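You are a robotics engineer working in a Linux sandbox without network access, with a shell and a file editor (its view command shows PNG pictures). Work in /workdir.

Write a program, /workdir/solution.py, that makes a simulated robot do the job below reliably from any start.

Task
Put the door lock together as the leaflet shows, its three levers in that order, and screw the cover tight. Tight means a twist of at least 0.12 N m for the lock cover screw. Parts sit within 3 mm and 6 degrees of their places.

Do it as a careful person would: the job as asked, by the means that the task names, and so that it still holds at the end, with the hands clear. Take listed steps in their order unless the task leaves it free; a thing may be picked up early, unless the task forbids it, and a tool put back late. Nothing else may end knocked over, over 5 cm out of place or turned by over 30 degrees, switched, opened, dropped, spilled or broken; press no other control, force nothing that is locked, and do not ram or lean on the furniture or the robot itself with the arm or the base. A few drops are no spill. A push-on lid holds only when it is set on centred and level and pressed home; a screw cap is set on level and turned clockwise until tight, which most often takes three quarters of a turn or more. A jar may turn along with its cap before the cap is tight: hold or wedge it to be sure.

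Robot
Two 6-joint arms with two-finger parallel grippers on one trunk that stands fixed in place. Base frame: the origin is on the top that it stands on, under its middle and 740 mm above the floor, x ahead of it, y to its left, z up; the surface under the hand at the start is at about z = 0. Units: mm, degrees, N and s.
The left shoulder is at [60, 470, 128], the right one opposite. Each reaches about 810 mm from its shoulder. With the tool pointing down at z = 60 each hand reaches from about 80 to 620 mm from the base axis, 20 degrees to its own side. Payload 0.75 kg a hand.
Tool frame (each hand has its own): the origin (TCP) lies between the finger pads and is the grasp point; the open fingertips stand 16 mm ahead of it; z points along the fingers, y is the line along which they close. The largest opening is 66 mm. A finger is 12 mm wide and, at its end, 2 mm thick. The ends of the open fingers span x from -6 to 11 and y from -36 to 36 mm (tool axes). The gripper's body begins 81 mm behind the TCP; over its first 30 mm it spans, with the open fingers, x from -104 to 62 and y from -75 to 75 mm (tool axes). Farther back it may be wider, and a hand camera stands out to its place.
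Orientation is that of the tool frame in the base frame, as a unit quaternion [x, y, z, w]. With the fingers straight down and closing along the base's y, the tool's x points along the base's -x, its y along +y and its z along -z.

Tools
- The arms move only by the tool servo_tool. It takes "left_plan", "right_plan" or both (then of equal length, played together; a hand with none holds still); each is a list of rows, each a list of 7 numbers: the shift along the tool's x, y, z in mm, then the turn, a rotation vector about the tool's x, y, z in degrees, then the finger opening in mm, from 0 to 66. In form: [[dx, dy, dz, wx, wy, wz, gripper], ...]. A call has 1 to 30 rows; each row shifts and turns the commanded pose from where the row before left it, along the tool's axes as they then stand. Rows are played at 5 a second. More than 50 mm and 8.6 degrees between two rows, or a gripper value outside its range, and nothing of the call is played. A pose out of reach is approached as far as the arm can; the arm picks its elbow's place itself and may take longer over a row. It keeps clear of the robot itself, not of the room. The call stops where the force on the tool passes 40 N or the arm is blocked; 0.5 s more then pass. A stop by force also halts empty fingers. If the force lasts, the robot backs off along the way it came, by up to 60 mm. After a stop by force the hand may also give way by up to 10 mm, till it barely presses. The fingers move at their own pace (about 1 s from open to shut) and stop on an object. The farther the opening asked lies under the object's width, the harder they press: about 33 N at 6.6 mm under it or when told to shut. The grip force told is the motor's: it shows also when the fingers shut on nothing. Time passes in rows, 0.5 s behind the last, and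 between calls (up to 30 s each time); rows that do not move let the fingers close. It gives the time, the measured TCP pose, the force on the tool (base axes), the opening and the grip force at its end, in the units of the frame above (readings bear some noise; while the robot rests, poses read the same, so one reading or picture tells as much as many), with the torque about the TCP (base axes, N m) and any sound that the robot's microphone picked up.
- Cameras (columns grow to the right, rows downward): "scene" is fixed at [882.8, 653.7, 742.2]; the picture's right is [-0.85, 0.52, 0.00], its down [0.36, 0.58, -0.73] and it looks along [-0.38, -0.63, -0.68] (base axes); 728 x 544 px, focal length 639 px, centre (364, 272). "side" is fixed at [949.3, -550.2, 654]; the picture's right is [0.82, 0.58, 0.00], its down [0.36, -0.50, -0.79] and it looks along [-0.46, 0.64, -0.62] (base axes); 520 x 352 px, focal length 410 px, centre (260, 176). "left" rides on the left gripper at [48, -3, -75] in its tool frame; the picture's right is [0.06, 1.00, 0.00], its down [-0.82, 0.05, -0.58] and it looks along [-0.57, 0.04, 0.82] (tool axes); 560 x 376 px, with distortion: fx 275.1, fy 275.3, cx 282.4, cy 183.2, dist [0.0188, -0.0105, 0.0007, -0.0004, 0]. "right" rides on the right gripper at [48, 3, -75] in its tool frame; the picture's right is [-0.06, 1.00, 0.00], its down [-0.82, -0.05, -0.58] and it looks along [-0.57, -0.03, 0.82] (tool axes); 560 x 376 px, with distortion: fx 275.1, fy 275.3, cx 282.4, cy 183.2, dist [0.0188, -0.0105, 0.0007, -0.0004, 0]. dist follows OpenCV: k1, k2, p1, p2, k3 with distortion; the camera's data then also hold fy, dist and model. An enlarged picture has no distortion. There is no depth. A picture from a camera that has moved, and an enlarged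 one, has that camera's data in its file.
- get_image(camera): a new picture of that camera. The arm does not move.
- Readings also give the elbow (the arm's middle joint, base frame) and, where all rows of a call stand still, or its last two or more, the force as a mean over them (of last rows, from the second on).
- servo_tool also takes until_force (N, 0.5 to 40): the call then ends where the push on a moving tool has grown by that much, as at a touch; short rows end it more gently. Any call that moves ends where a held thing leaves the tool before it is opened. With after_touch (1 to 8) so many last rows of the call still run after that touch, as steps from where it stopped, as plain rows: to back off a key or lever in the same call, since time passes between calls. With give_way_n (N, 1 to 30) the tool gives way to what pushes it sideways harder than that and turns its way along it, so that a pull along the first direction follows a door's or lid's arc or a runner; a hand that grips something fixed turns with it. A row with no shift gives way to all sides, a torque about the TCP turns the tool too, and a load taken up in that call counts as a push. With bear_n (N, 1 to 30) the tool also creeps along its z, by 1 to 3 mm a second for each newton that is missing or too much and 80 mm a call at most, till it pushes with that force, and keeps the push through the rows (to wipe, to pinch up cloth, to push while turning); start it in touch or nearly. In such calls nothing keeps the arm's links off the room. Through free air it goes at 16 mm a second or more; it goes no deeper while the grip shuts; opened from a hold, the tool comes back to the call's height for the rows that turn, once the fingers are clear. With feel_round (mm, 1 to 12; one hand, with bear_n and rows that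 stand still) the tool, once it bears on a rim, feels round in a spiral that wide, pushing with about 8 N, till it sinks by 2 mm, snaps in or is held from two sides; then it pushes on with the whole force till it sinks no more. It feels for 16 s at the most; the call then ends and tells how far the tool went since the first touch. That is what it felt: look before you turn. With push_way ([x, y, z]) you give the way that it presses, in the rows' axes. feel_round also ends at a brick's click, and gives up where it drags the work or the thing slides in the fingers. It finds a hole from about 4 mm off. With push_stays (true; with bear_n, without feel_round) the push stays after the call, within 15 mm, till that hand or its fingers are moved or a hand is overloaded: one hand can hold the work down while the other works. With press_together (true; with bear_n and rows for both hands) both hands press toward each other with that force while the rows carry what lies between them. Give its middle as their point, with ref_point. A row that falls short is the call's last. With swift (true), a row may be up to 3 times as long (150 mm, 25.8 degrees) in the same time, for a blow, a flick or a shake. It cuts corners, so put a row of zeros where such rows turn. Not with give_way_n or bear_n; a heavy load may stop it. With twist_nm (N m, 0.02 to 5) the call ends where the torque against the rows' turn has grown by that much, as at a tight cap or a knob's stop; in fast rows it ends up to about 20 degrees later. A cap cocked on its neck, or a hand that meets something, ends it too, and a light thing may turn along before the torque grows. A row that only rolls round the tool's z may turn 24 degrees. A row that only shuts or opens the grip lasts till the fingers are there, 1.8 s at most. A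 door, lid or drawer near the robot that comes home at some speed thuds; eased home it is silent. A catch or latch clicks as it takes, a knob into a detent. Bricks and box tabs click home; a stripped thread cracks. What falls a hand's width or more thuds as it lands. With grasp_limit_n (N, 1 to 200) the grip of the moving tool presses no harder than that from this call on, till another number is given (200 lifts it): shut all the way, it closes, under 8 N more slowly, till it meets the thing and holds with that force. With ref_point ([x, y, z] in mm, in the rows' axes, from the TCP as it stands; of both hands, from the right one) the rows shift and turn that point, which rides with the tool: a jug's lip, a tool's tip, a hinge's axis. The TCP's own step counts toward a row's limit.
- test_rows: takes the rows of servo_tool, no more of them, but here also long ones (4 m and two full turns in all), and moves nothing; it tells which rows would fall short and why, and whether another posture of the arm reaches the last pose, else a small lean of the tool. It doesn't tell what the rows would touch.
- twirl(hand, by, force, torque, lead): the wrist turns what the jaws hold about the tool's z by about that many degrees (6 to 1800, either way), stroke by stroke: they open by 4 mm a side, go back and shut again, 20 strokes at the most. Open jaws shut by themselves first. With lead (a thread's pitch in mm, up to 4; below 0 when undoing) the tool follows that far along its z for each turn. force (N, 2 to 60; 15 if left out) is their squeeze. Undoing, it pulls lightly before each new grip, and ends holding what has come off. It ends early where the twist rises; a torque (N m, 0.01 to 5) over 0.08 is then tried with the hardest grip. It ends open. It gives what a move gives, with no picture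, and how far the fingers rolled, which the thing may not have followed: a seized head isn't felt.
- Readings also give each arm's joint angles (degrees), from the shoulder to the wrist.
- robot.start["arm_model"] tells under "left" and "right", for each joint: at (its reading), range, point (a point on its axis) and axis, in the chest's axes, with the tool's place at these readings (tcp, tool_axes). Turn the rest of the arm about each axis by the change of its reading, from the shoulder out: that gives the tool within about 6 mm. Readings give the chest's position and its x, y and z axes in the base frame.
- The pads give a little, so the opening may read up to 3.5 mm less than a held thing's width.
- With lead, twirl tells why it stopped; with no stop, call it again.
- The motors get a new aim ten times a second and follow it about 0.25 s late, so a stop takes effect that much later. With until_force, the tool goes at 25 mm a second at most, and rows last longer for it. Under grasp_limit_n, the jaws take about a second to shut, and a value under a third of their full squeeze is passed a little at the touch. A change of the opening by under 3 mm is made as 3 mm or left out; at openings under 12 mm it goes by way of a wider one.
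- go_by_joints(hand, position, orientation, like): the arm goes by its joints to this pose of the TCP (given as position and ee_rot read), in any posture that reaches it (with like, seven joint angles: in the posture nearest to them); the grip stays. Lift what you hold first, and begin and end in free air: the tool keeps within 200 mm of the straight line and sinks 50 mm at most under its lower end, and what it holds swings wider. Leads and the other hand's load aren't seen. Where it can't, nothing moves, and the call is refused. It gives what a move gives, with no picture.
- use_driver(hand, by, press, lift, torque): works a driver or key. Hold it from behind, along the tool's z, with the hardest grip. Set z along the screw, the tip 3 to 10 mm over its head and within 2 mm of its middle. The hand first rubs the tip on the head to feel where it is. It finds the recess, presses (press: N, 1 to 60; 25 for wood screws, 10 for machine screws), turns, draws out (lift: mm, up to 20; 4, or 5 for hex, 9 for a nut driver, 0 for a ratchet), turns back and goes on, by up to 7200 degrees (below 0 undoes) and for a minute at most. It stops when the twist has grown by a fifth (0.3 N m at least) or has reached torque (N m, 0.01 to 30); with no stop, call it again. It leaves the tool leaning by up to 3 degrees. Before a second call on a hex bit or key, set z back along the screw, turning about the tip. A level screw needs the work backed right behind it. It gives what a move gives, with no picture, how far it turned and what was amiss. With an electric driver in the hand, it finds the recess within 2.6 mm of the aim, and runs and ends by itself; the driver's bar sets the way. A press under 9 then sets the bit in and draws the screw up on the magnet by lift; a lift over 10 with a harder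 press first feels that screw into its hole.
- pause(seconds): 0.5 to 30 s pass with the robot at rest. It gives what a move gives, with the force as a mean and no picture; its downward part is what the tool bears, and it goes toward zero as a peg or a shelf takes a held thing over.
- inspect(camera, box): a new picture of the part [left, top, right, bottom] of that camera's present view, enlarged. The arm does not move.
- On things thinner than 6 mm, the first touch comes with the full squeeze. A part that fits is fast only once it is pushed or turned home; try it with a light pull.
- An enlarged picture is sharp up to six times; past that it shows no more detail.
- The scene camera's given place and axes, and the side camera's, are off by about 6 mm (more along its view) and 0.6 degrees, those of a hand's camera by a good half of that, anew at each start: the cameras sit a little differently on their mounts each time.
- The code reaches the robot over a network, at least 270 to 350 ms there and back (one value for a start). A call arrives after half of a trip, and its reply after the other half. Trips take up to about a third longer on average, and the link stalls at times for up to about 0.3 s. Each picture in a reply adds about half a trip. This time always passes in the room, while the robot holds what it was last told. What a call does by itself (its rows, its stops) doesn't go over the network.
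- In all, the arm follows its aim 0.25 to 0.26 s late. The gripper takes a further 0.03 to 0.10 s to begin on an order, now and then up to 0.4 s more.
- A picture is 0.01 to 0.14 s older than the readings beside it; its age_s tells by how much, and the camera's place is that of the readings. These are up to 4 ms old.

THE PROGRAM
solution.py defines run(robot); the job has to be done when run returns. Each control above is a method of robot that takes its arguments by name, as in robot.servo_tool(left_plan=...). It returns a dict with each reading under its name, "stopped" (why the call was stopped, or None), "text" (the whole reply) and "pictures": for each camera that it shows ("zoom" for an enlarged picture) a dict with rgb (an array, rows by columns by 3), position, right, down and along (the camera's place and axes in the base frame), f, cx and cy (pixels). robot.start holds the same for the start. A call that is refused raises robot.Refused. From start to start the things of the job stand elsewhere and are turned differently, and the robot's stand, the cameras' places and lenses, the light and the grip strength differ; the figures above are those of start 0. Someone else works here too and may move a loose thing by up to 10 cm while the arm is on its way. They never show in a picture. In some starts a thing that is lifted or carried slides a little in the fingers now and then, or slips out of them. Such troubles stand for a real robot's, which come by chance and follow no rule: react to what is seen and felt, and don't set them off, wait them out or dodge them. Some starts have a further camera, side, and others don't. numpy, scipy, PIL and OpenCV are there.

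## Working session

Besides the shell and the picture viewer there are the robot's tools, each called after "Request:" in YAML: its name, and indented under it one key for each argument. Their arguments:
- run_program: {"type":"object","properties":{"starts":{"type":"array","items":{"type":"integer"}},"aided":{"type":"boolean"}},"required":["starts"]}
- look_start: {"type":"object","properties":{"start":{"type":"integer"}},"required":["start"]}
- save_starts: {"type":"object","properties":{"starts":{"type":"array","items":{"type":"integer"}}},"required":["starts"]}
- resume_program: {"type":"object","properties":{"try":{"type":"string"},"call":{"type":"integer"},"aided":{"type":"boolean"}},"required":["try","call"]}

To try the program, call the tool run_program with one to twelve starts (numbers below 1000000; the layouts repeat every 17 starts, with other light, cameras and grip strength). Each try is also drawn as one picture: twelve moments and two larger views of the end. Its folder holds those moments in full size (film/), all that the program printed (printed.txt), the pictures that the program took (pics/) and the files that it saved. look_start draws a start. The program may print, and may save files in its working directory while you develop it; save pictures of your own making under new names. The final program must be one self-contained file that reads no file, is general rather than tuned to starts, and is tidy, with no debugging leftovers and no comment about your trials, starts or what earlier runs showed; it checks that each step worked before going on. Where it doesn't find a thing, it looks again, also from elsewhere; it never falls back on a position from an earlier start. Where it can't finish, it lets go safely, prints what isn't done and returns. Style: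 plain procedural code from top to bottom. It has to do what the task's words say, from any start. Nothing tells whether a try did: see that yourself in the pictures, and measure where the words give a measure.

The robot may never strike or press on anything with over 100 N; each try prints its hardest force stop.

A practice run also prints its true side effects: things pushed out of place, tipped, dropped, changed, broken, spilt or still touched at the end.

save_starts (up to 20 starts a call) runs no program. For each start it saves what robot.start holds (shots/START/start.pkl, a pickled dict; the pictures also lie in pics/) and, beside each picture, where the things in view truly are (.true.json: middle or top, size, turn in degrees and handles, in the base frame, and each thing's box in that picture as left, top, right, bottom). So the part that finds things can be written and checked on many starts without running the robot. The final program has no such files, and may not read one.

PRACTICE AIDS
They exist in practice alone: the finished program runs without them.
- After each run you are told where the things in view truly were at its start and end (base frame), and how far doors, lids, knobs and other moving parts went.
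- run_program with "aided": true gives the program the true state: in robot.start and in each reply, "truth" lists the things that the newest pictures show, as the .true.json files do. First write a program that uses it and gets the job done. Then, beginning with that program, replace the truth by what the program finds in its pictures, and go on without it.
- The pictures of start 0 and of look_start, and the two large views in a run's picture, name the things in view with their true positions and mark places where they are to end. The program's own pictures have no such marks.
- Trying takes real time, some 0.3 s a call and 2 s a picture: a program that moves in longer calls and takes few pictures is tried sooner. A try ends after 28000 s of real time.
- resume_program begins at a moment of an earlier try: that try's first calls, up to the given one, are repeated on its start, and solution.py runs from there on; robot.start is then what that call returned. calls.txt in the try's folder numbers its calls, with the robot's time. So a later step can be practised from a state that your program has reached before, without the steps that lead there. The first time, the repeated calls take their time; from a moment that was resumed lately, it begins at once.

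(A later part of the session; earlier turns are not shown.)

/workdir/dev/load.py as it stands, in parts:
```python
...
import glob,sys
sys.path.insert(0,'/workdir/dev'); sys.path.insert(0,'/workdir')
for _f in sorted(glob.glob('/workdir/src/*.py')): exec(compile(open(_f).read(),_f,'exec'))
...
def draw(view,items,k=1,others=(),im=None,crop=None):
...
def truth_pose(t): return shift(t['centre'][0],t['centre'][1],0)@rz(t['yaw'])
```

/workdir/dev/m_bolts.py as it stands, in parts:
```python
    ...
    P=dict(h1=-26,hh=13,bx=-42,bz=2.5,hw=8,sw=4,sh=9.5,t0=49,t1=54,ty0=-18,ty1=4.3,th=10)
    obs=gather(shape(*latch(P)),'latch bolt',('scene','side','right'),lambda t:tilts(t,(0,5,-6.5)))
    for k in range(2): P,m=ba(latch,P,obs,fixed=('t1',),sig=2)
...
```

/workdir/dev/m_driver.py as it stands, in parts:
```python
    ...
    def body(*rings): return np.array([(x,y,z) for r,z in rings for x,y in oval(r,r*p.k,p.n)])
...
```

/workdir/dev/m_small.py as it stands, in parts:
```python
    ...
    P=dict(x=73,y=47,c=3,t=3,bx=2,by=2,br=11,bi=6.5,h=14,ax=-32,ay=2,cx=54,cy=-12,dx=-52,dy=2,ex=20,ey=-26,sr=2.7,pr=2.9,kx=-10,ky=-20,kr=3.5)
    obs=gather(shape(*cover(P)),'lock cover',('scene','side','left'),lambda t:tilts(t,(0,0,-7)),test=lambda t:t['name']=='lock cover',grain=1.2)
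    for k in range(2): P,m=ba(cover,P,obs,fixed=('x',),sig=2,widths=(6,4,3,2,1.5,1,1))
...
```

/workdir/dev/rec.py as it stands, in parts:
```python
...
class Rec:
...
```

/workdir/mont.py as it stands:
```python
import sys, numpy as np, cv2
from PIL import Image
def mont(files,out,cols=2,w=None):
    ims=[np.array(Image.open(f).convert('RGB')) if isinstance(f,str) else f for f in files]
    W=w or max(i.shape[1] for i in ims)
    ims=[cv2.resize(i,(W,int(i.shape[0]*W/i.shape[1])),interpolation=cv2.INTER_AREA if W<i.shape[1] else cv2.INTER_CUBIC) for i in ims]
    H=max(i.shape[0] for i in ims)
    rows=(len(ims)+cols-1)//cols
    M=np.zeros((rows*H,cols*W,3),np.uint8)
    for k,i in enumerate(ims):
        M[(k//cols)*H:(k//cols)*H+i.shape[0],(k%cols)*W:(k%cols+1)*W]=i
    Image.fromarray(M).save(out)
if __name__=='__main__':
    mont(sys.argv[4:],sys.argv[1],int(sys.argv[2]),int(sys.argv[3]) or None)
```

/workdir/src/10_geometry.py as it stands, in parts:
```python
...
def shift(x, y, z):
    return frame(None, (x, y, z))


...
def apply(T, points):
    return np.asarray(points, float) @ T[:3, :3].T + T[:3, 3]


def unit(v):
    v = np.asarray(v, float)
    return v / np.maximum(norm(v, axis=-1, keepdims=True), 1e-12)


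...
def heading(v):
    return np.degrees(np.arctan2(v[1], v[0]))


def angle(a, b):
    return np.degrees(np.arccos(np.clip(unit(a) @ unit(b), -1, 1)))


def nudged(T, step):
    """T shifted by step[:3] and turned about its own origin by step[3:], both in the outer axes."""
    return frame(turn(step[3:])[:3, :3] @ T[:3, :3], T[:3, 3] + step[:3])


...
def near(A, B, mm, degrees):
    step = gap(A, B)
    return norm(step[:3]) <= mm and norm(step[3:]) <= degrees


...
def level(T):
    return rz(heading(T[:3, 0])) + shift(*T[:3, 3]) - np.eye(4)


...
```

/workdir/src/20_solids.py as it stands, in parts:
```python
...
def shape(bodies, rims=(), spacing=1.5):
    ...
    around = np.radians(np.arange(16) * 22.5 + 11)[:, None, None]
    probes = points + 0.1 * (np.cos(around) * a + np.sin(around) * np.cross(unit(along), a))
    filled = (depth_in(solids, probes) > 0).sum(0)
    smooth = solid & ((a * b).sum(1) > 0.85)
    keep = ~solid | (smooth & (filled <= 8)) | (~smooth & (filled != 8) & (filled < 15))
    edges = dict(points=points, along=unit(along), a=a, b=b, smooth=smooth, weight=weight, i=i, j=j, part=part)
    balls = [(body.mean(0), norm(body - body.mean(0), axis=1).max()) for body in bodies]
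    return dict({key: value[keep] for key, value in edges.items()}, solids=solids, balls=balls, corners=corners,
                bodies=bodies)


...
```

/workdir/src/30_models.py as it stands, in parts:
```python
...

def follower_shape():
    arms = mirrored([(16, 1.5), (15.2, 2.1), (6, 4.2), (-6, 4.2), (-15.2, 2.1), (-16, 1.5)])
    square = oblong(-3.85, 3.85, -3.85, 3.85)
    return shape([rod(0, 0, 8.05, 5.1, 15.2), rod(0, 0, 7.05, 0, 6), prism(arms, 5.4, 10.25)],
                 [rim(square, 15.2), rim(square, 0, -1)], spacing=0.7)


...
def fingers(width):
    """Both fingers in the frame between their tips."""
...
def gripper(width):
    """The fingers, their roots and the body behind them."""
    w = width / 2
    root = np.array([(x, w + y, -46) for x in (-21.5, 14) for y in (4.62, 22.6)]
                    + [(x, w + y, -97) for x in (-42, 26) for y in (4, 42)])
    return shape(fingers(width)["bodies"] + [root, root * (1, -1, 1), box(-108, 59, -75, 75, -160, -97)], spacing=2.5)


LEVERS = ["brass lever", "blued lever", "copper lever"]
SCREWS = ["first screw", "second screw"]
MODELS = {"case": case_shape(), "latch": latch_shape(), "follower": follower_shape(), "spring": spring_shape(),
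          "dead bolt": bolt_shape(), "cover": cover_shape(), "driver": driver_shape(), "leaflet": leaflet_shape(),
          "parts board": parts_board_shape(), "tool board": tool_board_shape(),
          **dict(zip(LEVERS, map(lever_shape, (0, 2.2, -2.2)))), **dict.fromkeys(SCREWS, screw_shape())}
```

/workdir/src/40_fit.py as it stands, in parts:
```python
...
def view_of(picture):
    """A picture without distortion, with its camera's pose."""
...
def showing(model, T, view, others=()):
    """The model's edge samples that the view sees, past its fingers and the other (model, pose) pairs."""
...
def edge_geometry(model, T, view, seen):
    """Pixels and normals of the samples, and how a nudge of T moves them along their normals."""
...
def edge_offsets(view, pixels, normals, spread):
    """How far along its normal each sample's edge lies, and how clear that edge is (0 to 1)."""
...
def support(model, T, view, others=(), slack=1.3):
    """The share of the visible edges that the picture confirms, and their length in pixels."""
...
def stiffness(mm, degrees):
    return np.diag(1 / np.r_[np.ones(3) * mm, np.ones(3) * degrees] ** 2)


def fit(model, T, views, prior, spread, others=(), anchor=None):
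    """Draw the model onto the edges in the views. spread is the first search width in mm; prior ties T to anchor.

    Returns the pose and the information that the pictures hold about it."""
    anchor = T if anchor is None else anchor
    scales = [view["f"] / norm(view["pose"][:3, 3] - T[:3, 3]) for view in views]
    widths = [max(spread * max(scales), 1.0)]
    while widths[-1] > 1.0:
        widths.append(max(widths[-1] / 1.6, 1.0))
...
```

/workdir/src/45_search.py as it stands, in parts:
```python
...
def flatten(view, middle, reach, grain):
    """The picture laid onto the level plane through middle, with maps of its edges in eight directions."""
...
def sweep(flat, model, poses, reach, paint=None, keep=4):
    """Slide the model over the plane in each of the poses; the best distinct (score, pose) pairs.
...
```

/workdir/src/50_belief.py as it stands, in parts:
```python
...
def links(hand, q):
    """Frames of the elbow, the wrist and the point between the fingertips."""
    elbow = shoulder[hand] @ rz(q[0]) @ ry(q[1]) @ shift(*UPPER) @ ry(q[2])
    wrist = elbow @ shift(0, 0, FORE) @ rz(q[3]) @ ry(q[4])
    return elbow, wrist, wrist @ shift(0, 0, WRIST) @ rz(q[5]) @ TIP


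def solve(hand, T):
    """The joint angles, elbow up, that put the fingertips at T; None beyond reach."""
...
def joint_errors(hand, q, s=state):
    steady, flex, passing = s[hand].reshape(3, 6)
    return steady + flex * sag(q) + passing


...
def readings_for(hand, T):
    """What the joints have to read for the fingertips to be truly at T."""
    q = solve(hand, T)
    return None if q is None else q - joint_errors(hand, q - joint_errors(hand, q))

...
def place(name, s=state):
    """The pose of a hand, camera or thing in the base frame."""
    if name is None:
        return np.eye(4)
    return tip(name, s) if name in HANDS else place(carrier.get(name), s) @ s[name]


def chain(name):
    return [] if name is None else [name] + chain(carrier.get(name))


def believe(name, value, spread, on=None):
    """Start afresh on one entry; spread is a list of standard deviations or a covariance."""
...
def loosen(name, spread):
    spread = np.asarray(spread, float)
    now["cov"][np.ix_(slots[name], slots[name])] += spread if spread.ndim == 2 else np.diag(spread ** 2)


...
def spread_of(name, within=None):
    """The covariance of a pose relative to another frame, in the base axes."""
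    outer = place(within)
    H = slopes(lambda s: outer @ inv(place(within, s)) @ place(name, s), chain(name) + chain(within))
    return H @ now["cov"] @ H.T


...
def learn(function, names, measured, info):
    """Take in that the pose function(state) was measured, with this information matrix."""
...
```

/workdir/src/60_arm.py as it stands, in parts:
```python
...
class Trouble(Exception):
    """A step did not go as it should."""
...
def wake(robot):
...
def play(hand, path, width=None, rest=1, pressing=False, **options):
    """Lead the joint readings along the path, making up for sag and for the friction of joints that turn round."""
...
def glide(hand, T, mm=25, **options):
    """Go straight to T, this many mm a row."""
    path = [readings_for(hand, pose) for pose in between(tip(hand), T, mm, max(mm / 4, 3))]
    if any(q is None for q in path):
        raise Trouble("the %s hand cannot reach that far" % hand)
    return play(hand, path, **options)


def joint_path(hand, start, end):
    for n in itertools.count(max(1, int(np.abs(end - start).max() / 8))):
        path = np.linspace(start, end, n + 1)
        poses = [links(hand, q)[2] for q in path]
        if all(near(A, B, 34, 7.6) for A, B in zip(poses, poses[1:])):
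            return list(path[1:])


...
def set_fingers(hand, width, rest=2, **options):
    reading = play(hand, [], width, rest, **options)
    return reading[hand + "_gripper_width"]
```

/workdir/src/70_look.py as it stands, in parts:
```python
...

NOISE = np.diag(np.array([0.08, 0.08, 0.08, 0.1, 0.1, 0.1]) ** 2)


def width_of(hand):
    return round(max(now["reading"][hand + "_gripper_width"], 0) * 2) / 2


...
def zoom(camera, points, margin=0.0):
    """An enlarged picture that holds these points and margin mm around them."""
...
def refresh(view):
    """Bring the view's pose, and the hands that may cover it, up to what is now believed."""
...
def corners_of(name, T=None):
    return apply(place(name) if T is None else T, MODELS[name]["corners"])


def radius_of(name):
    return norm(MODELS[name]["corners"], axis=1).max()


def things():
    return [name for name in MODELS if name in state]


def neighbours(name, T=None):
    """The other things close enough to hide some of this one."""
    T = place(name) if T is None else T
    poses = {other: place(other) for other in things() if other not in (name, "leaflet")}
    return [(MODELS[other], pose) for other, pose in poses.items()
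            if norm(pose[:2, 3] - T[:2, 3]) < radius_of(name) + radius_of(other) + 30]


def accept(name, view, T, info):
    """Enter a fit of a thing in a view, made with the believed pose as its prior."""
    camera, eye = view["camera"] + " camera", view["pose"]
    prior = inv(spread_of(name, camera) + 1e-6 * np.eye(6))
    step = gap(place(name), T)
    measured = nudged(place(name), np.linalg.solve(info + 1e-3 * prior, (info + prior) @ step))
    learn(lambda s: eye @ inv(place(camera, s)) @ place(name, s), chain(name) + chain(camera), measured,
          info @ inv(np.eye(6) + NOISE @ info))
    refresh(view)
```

```bash
cd /workdir && python - <<'E'
import re
s=open('src/20_solids.py').read()
s=s.replace('''                bodies=bodies)
''','''                bodies=bodies, boxes=[(body.min(0), body.max(0)) for body in bodies])


def apart(one, one_pose, two, two_pose, far=30.0):
    """The gap between two placed models, below zero where they overlap, and no more than far."""
    relative = inv(one_pose) @ two_pose
    for model, other, T in ((one, two, relative), (two, one, inv(relative))):
        points = apply(T, other["points"])
        low, high = model["corners"].min(0), model["corners"].max(0)
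        points = points[((points > low - max(far, 0)) & (points < high + max(far, 0))).all(1)]
        for planes, (low, high) in zip(model["solids"], model["boxes"]) if len(points) else ():
            close = points[((points > low - max(far, 0)) & (points < high + max(far, 0))).all(1)]
            if len(close):
                far = min(far, (close @ planes[:, :3].T + planes[:, 3]).max(1).min())
    return far
''')
open('src/20_solids.py','w').write(s)
s=open('src/40_fit.py').read()
a=s.index('def fit(')
s=s[:a]+'''def fit(model, T, view, prior, spread, others=(), anchor=None):
    """Draw the model onto the view's edges. spread is the first search width in mm; prior ties T to anchor.

    Returns the pose and the information that the picture holds about it."""
    anchor = T if anchor is None else anchor
    scale = view["f"] / norm(view["pose"][:3, 3] - T[:3, 3])
    widths = [max(spread * scale, 1.0)]
    while widths[-1] > 1.0:
        widths.append(max(widths[-1] / 1.6, 1.0))
    checked = None
    for width in widths + [1.0]:
        if checked is None or not near(T, checked, 1.0, 2.0):
            checked, visible = T, showing(model, T, view, others)
        seen = visible[::1 + int(len(visible) * width / 2500)]
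        if len(seen) < 4:
            return T, np.zeros((6, 6))
        pixels, normals, jacobian, length = edge_geometry(model, T, view, seen)
        offsets, clear = edge_offsets(view, pixels, normals, width)
        jacobian, offsets, weight = jacobian / width, offsets / width, clear * np.minimum(length / 6, 1)
        step, pull = np.zeros(6), gap(T, anchor)
        for soft in (1.5, 1.0, 0.7, 0.6):
            robust = weight / (1 + ((offsets - jacobian @ step) / soft) ** 2) ** 2
            info = jacobian.T @ (jacobian * robust[:, None])
            step = np.linalg.solve(info + prior, jacobian.T @ (offsets * robust) + prior @ pull)
        T = nudged(T, step)
    edge_error = 0.3 + 0.05 * scale
    return T, info / (1 + robust.sum() / 10) / edge_error ** 2


'''
open('src/40_fit.py','w').write(s)
s=open('src/70_look.py').read()
s=s.replace('''NOISE = np.diag(np.array([0.08, 0.08, 0.08, 0.1, 0.1, 0.1]) ** 2)

''','')
s=s[:s.index('def accept(')]+'''def accept(name, view, T, info):
    """Enter the pose at which a view shows a thing; one that is far from the belief has been moved."""
    camera, eye = view["camera"] + " camera", view["pose"]
    step = gap(place(name), T)
    surprise = step @ np.linalg.solve(np.eye(6) + info @ spread_of(name, camera), info @ step)
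    if surprise > 30:
        back = np.kron(np.eye(2), place(carrier[name])[:3, :3].T)
        loosen(name, slide_of(name, back @ step))
    learn(lambda s: eye @ inv(place(camera, s)) @ place(name, s), chain(name) + chain(camera), T, info)
    refresh(view)
    return surprise


def slide_of(name, step):
    """The covariance of an unforeseen shift by about this step; furniture stays level."""
    level_only = (1, 1, 0, 0, 0, 1) if name in FURNITURE else np.ones(6)
    return (np.repeat([norm(step[:3]) + 0.3, norm(step[3:]) + 0.3], 3) * level_only)


def match(name, view, T, cov, others):
    """The best fit of a thing whose pose is known to this covariance: support, edge length, pose and information."""
    model, radius = MODELS[name], radius_of(name)
    prior = inv(4 * cov + inv(stiffness(0.5, 0.5)))
    sight = unit(T[:3, 3] - view["pose"][:3, 3])
    across, turning = np.trace(cov[:3, :3]) - sight @ cov[:3, :3] @ sight, np.sqrt(np.trace(cov[3:, 3:]))
    doubt = 2.5 * np.hypot(np.sqrt(max(across, 0)), np.radians(turning) * radius / 2)
    grain = float(np.clip(radius / 50, 0.35, 1.5))
    starts = [(T, float(np.clip(doubt / 2, grain / 2, 2 * grain)))]
    if doubt > 3 * grain:
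        middle, stride = apply(T, model["points"].mean(0)), np.degrees(2.5 * grain / radius)
        count = int(min(2.5 * np.sqrt(cov[5, 5]), 24) / stride + 0.5)
        reach = min(doubt, 45)
        poses = [nudged(T, np.r_[0, 0, 0, 0, 0, k * stride]) for k in range(-count, count + 1)]
        flat = flatten(view, middle, 1.3 * radius + reach, grain)
        starts += [(pose, 2 * grain) for _, pose in sweep(flat, model, poses, reach, keep=3)]
    fits = [fit(model, pose, view, prior, spread, others, T) for pose, spread in starts]
    return max(((*support(model, pose, view, others), pose, info) for pose, info in fits), key=lambda item: item[0])


def observe(name, view, least=0.5):
    """Bring a thing's pose up to date from a view. Tells whether the view shows it there."""
    cov = spread_of(name, view["camera"] + " camera")
    share, length, T, info = match(name, view, place(name), cov, neighbours(name))
    if share < least or length < 120:
        return False
    accept(name, view, T, info)
    return True


def calibrate_fingers(hand):
    """Find where the hand's camera sits relative to its fingertips."""
    camera = hand + " camera"
    for width in (66, 30):
        set_fingers(hand, width, 5)
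        model = fingers(width_of(hand))
        view = zoom(hand, apply(tip(hand), [(0, y, -8) for y in (-width / 2, width / 2)]), 19)
        view.update(pose=state[camera], blinds=[])
        cov = now["cov"][np.ix_(slots[camera], slots[camera])]
        grid = itertools.product((-8, -4, 0, 4, 8), (-4, 0, 4), (-4, 4)) if width == 66 else [(0, 0, 0)]
        fits = [fit(model, shift(*start), view, stiffness(6, 0.5), 2 if width == 66 else 0.7, anchor=np.eye(4))
                for start in grid]
        T, info = max(fits, key=lambda item: support(model, item[0], view, slack=2)[0])
        if support(model, T, view)[0] > 0.4:
            learn(lambda s: view["pose"] @ inv(s[camera]), [camera], T, info)
    set_fingers(hand, 66)


'''
s=s.replace('''        cov = now["cov"][np.ix_(slots[camera], slots[camera])]\n''','')
open('src/70_look.py','w').write(s)
s=open('src/30_models.py').read()
s=s.replace('LEVERS = [','FURNITURE = ["case", "parts board", "tool board", "leaflet"]\nLEVERS = [')
open('src/30_models.py','w').write(s+'\n')
E
cat > src/75_paths.py <<'E'
# ---------------------------------------------------------------- keeping clear


def load_of(hand):
    return next((name for name in things() if carrier[name] == hand), None)


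def surroundings(*left_out):
    """The placed models of everything that does not ride on a hand."""
    return [(MODELS[name], place(name), radius_of(name)) for name in things()
            if not set(chain(name)) & {*HANDS, *left_out}]


def room(model, T, scene, far=30.0):
    """The gap between a placed model and the bench or anything in the scene."""
    corners = apply(T, model["corners"])
    low, high = corners.min(0), corners.max(0)
    far = min(far, low[2])
    for other, pose, radius in scene:
        if (pose[:3, 3] + radius + max(far, 0) > low).all() and (pose[:3, 3] - radius - max(far, 0) < high).all():
            far = apart(model, T, other, pose, far)
    return far


def arm_room(hand, q):
    """The gap between the arm's links and the leaflet, the one thing tall enough to meet them."""
    if "leaflet" not in state:
        return 100.0
    elbow, wrist, fingertips = links(hand, q)
    knots = [shoulder[hand][:3, 3], elbow[:3, 3], wrist[:3, 3], apply(fingertips, (0, 0, -150))]
    points = apply(inv(place("leaflet")), np.vstack([np.linspace(a, b, 16) for a, b in zip(knots, knots[1:])]))
    edges = MODELS["leaflet"]["points"][::2]
    return np.sqrt(((points[:, None] - edges) ** 2).sum(2).min()) - 40


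def strain(hand, T):
    """0 for a pose that the arm holds with ease, rising to 1 at the limits of its reach and joints."""
    q = readings_for(hand, T)
    if q is None:
        return np.inf
    margin = np.minimum(q - LIMITS[0], LIMITS[1] - q).min()
    return max(0.0, (58 - q[2]) / 32, 1 - margin / 12, (32 - q[4]) / 18)


def raised(q, degrees):
    return q + np.array([0, -1, 0.2, 0, 0.8, 0]) * degrees


def travel(hand, T, width=None):
    """Go to T by the joints, as high above the things as it takes."""
    goal = readings_for(hand, T)
    if goal is None:
        raise Trouble("the %s hand cannot reach that far" % hand)
    scene, load = surroundings(), load_of(hand)
    model = gripper(round(max(width or opening[hand], width_of(hand))))

    def free(q):
        pose = links(hand, q + joint_errors(hand, q))[2]
        least = room(model, pose, scene)
        return room(MODELS[load], pose @ state[load], scene, least) if load else least

    needed, best = min(free(joints[hand]) - 1, free(goal) - 1, 20), None
    for lift in (0, 4, 8, 14, 22, 32):
        knots = [joints[hand], raised(joints[hand], lift), raised(goal, lift), goal] if lift else [joints[hand], goal]
        path = [q for a, b in zip(knots, knots[1:]) for q in joint_path(hand, a, b)]
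        least = min(map(free, path))
        if best is None or least > best[0]:
            best = least, path
        if least >= needed:
            break
    if play(hand, best[1], width)["stopped"]:
        raise Trouble("the %s arm was stopped on its way" % hand)


def park(hand):
    travel(hand, shift(330, 560 * np.sign(shoulder[hand][1, 3]), 200) @ DOWN)


def facing_pose(hand, point, lean, roll):
    """The hand at the point, leaning outward from its shoulder and rolled about its own axis."""
    return shift(*point) @ rz(heading(point - shoulder[hand][:3, 3])) @ ry(-lean) @ rz(roll) @ DOWN


def lookout(hand, point, distance, roll=0.0):
    """A free pose from which the hand's camera sees the point past the open fingers, from about that far."""
    scene, choices = surroundings(), []
    for farther, lean, rolled in itertools.product((0, 30, 70, 120), range(0, 50, 8), (0, -40, 40, 180)):
        T = facing_pose(hand, point, lean, roll + rolled) @ shift(-0.14 * (distance + farther) + 22, 0, 90 - distance - farther)
        cost = strain(hand, T)
        if cost < 0.8:
            choices.append((cost + lean / 40 + farther / 40 + abs(rolled) / 60, T))
    for _, T in sorted(choices, key=lambda item: item[0]):
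        if room(gripper(66), T, scene) >= 24 and arm_room(hand, readings_for(hand, T)) > 5:
            return T
    raise Trouble("the %s hand finds no place to look from" % hand)


E
cat > dev/x.py <<'E'
"""Development only: the source pieces plus logging helpers, for experiments run as solution.py."""
import sys; sys.path.insert(0,'/workdir/dev')
from load import *
import time,pickle,traceback
LOG=None
def log(*a):
    global LOG
    if LOG is None: LOG=open('log.txt','w')
    print('%6.1f'%(now['reading']['time_s'] if 'reading' in now else 0),*[np.round(x,2) if isinstance(x,(float,np.ndarray)) else x for x in a],file=LOG,flush=True)
NAMES={'rim lock case':'case','latch bolt':'latch','latch spring':'spring','spindle follower':'follower','dead bolt':'dead bolt','brass lock lever':'brass lever','blued lock lever':'blued lever','copper lock lever':'copper lever','lock cover':'cover','lock leaflet':'leaflet','short screwdriver':'driver','lock cover board':'tool board','lock parts board':'parts board','lock cover screw':'screw'}
def flat_of(T): return np.r_[T[:3,3],heading(T[:3,0]),angle(T[:3,2],UP)]
shots=[0]
def snap(view,names,tag=''):
    im=draw(view,[(MODELS[n],place(n)) for n in names if n in state],1)
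    shots[0]+=1; cv2.putText(im,'%d %s'%(shots[0],tag),(4,16),0,.5,(255,255,0),1); Image.fromarray(im).save('v%03d.jpg'%shots[0],quality=88)
_accept=accept
def accept(name,view,T,info):
    step=gap(place(name),T); s=_accept(name,view,T,info)
    log('  saw',name,view['camera'],'step',step,'surprise %.0f'%s,'support %.2f'%support(MODELS[name],place(name),view,neighbours(name))[0]); return s
import load as _l; _l.accept=accept
E
cat > solution.py <<'E'
import sys; sys.path.insert(0,'/workdir/dev')
from x import *
def run(robot):
    robot=rec.Rec(robot); wake(robot)
    for h in HANDS: park(h); calibrate_fingers(h); log(h,gap(inv(TIP)@nudged(np.eye(4),np.array(MOUNTS[h])),state[h+' camera']))
    truth=[]
    for cam in robot.start['pictures']:
        if cam not in HANDS: truth+=[t for t in robot.get_image(camera=cam)['truth'] if t not in truth]
    pickle.dump(truth,open('truth.pkl','wb'))
    for t in truth:
        if NAMES.get(t['name']) in FURNITURE: believe(NAMES[t['name']],truth_pose(t),(5,5,.2,.05,.05,2))
        if NAMES.get(t['name'])=='driver': believe('driver',shift(*t['centre'][:2],12)@rz(t['yaw']+95),(5,5,2,2,2,5))
    for cam in robot.start['pictures']:
        if cam in HANDS: continue
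        robot.tag={'name':'whole'}; v=zoom(cam,[(x,y,0) for x in(250,660) for y in(-450,520)])
        for y in(-330,-170,20,230,390):
            for x in(350,540):
                robot.tag={'name':'tile'}; v=zoom(cam,[(x+a,y+b,10) for a in(-100,100) for b in(-90,90)],10)
        for n in FURNITURE[:3]:
            if n in state: robot.tag={'name':n}; v=zoom(cam,corners_of(n),20); log(n,observe(n,v,.35))
    for h,board in zip(HANDS,('tool board','parts board')):
        for n,dist,roll in((board,330,0),('case',260,0),('case',220,80),('case',220,-80),('case',180,160),(board,280,70)):
            travel(h,lookout(h,place(n)[:3,3]+(0,0,25),dist,roll)); robot.tag={'name':n}
            v=zoom(h,corners_of(n),25); log(h,n,observe(n,v,.35),state[h][:6],state[h][6:12]); snap(v,[n])
        T0=tip(h); rng=np.random.default_rng(1); robot.tag={'name':'settle'}
        T0=lookout(h,place('case')[:3,3]+(0,0,25),170,0); travel(h,T0)
        for k in range(8):
            T=nudged(T0,rng.normal(0,1,6)*(3,3,3,1,1,1)*(1 if k%2 else 2)); errs=[]
            for i in range(4):
                q=joints[h].copy(); want=readings_for(h,T); glide(h,T,10); g=gap(tip(h),T); errs.append('%.1f/%.1f'%(norm(g[:3]),norm(g[3:]))); log('    want',want-q,'got',joints[h]-q,'slack',slack[h])
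            log('settle',errs)
        park(h)
    for n in FURNITURE: log(n,flat_of(place(n)))
E
python -c "
import sys; sys.path.insert(0,'dev')
from x import *
class R: start=pickle.load(open('shots/0/start.pkl','rb'))
wake(R); print(tip('left'),joints); print(flat_of(lookout('right',np.array([480,20,25.]),260)))
t=time.time(); believe('case',shift(482,22,0)@rz(-151),(5,5,.2,.05,.05,2)); v=view_of(R.start['pictures']['scene']); v['camera']='scene'; refresh(v); print(observe('case',v,.3),flat_of(place('case')),time.time()-t)
"; cat log.txt; rm log.txt
```

```text
[[ -1.     0.01  -0.02 332.15]
 [  0.01   1.     0.02 106.82]
 [  0.02   0.02  -1.   202.96]
 [  0.     0.     0.     1.  ]] {'left': array([-52.76,  20.84,  63.13,  -0.1 ,  97.41, -52.31]), 'right': array([ 50.48,   9.87,  67.19,   0.11, 104.07,  50.05])}
[ 443.56  -22.51  186.16 -130.6   156.  ]
True [ 481.45   20.96   -0.   -150.83    0.  ] 0.20045018196105957
   0.0   saw case scene step [ 2.94 -1.   -9.32  0.17 -0.42  0.22] surprise 1 support 0.76
```

```bash
cd /workdir; ls; wc -l src/*.py dev/*.py solution.py
```

```text
case_ba.pkl
dev
leaf.py
m1.png
m2.png
m3.png
mont.py
pics
plotlay.py
runs
shots
solution.py
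src
start0
   95 src/10_geometry.py
  103 src/20_solids.py
  137 src/30_models.py
  139 src/40_fit.py
   83 src/45_search.py
  136 src/50_belief.py
  111 src/60_arm.py
  127 src/70_look.py
   97 src/75_paths.py
    8 dev/an1.py
   18 dev/an2.py
   22 dev/an3.py
   37 dev/ba.py
   36 dev/kin.py
   36 dev/layout.py
   30 dev/load.py
   26 dev/m_boards.py
   18 dev/m_bolts.py
   32 dev/m_case.py
   26 dev/m_driver.py
   20 dev/m_fing.py
   33 dev/m_small.py
   12 dev/m_spring.py
   23 dev/measure.py
   30 dev/rec.py
   15 dev/sheet.py
   20 dev/x.py
   33 solution.py
 1503 total
```

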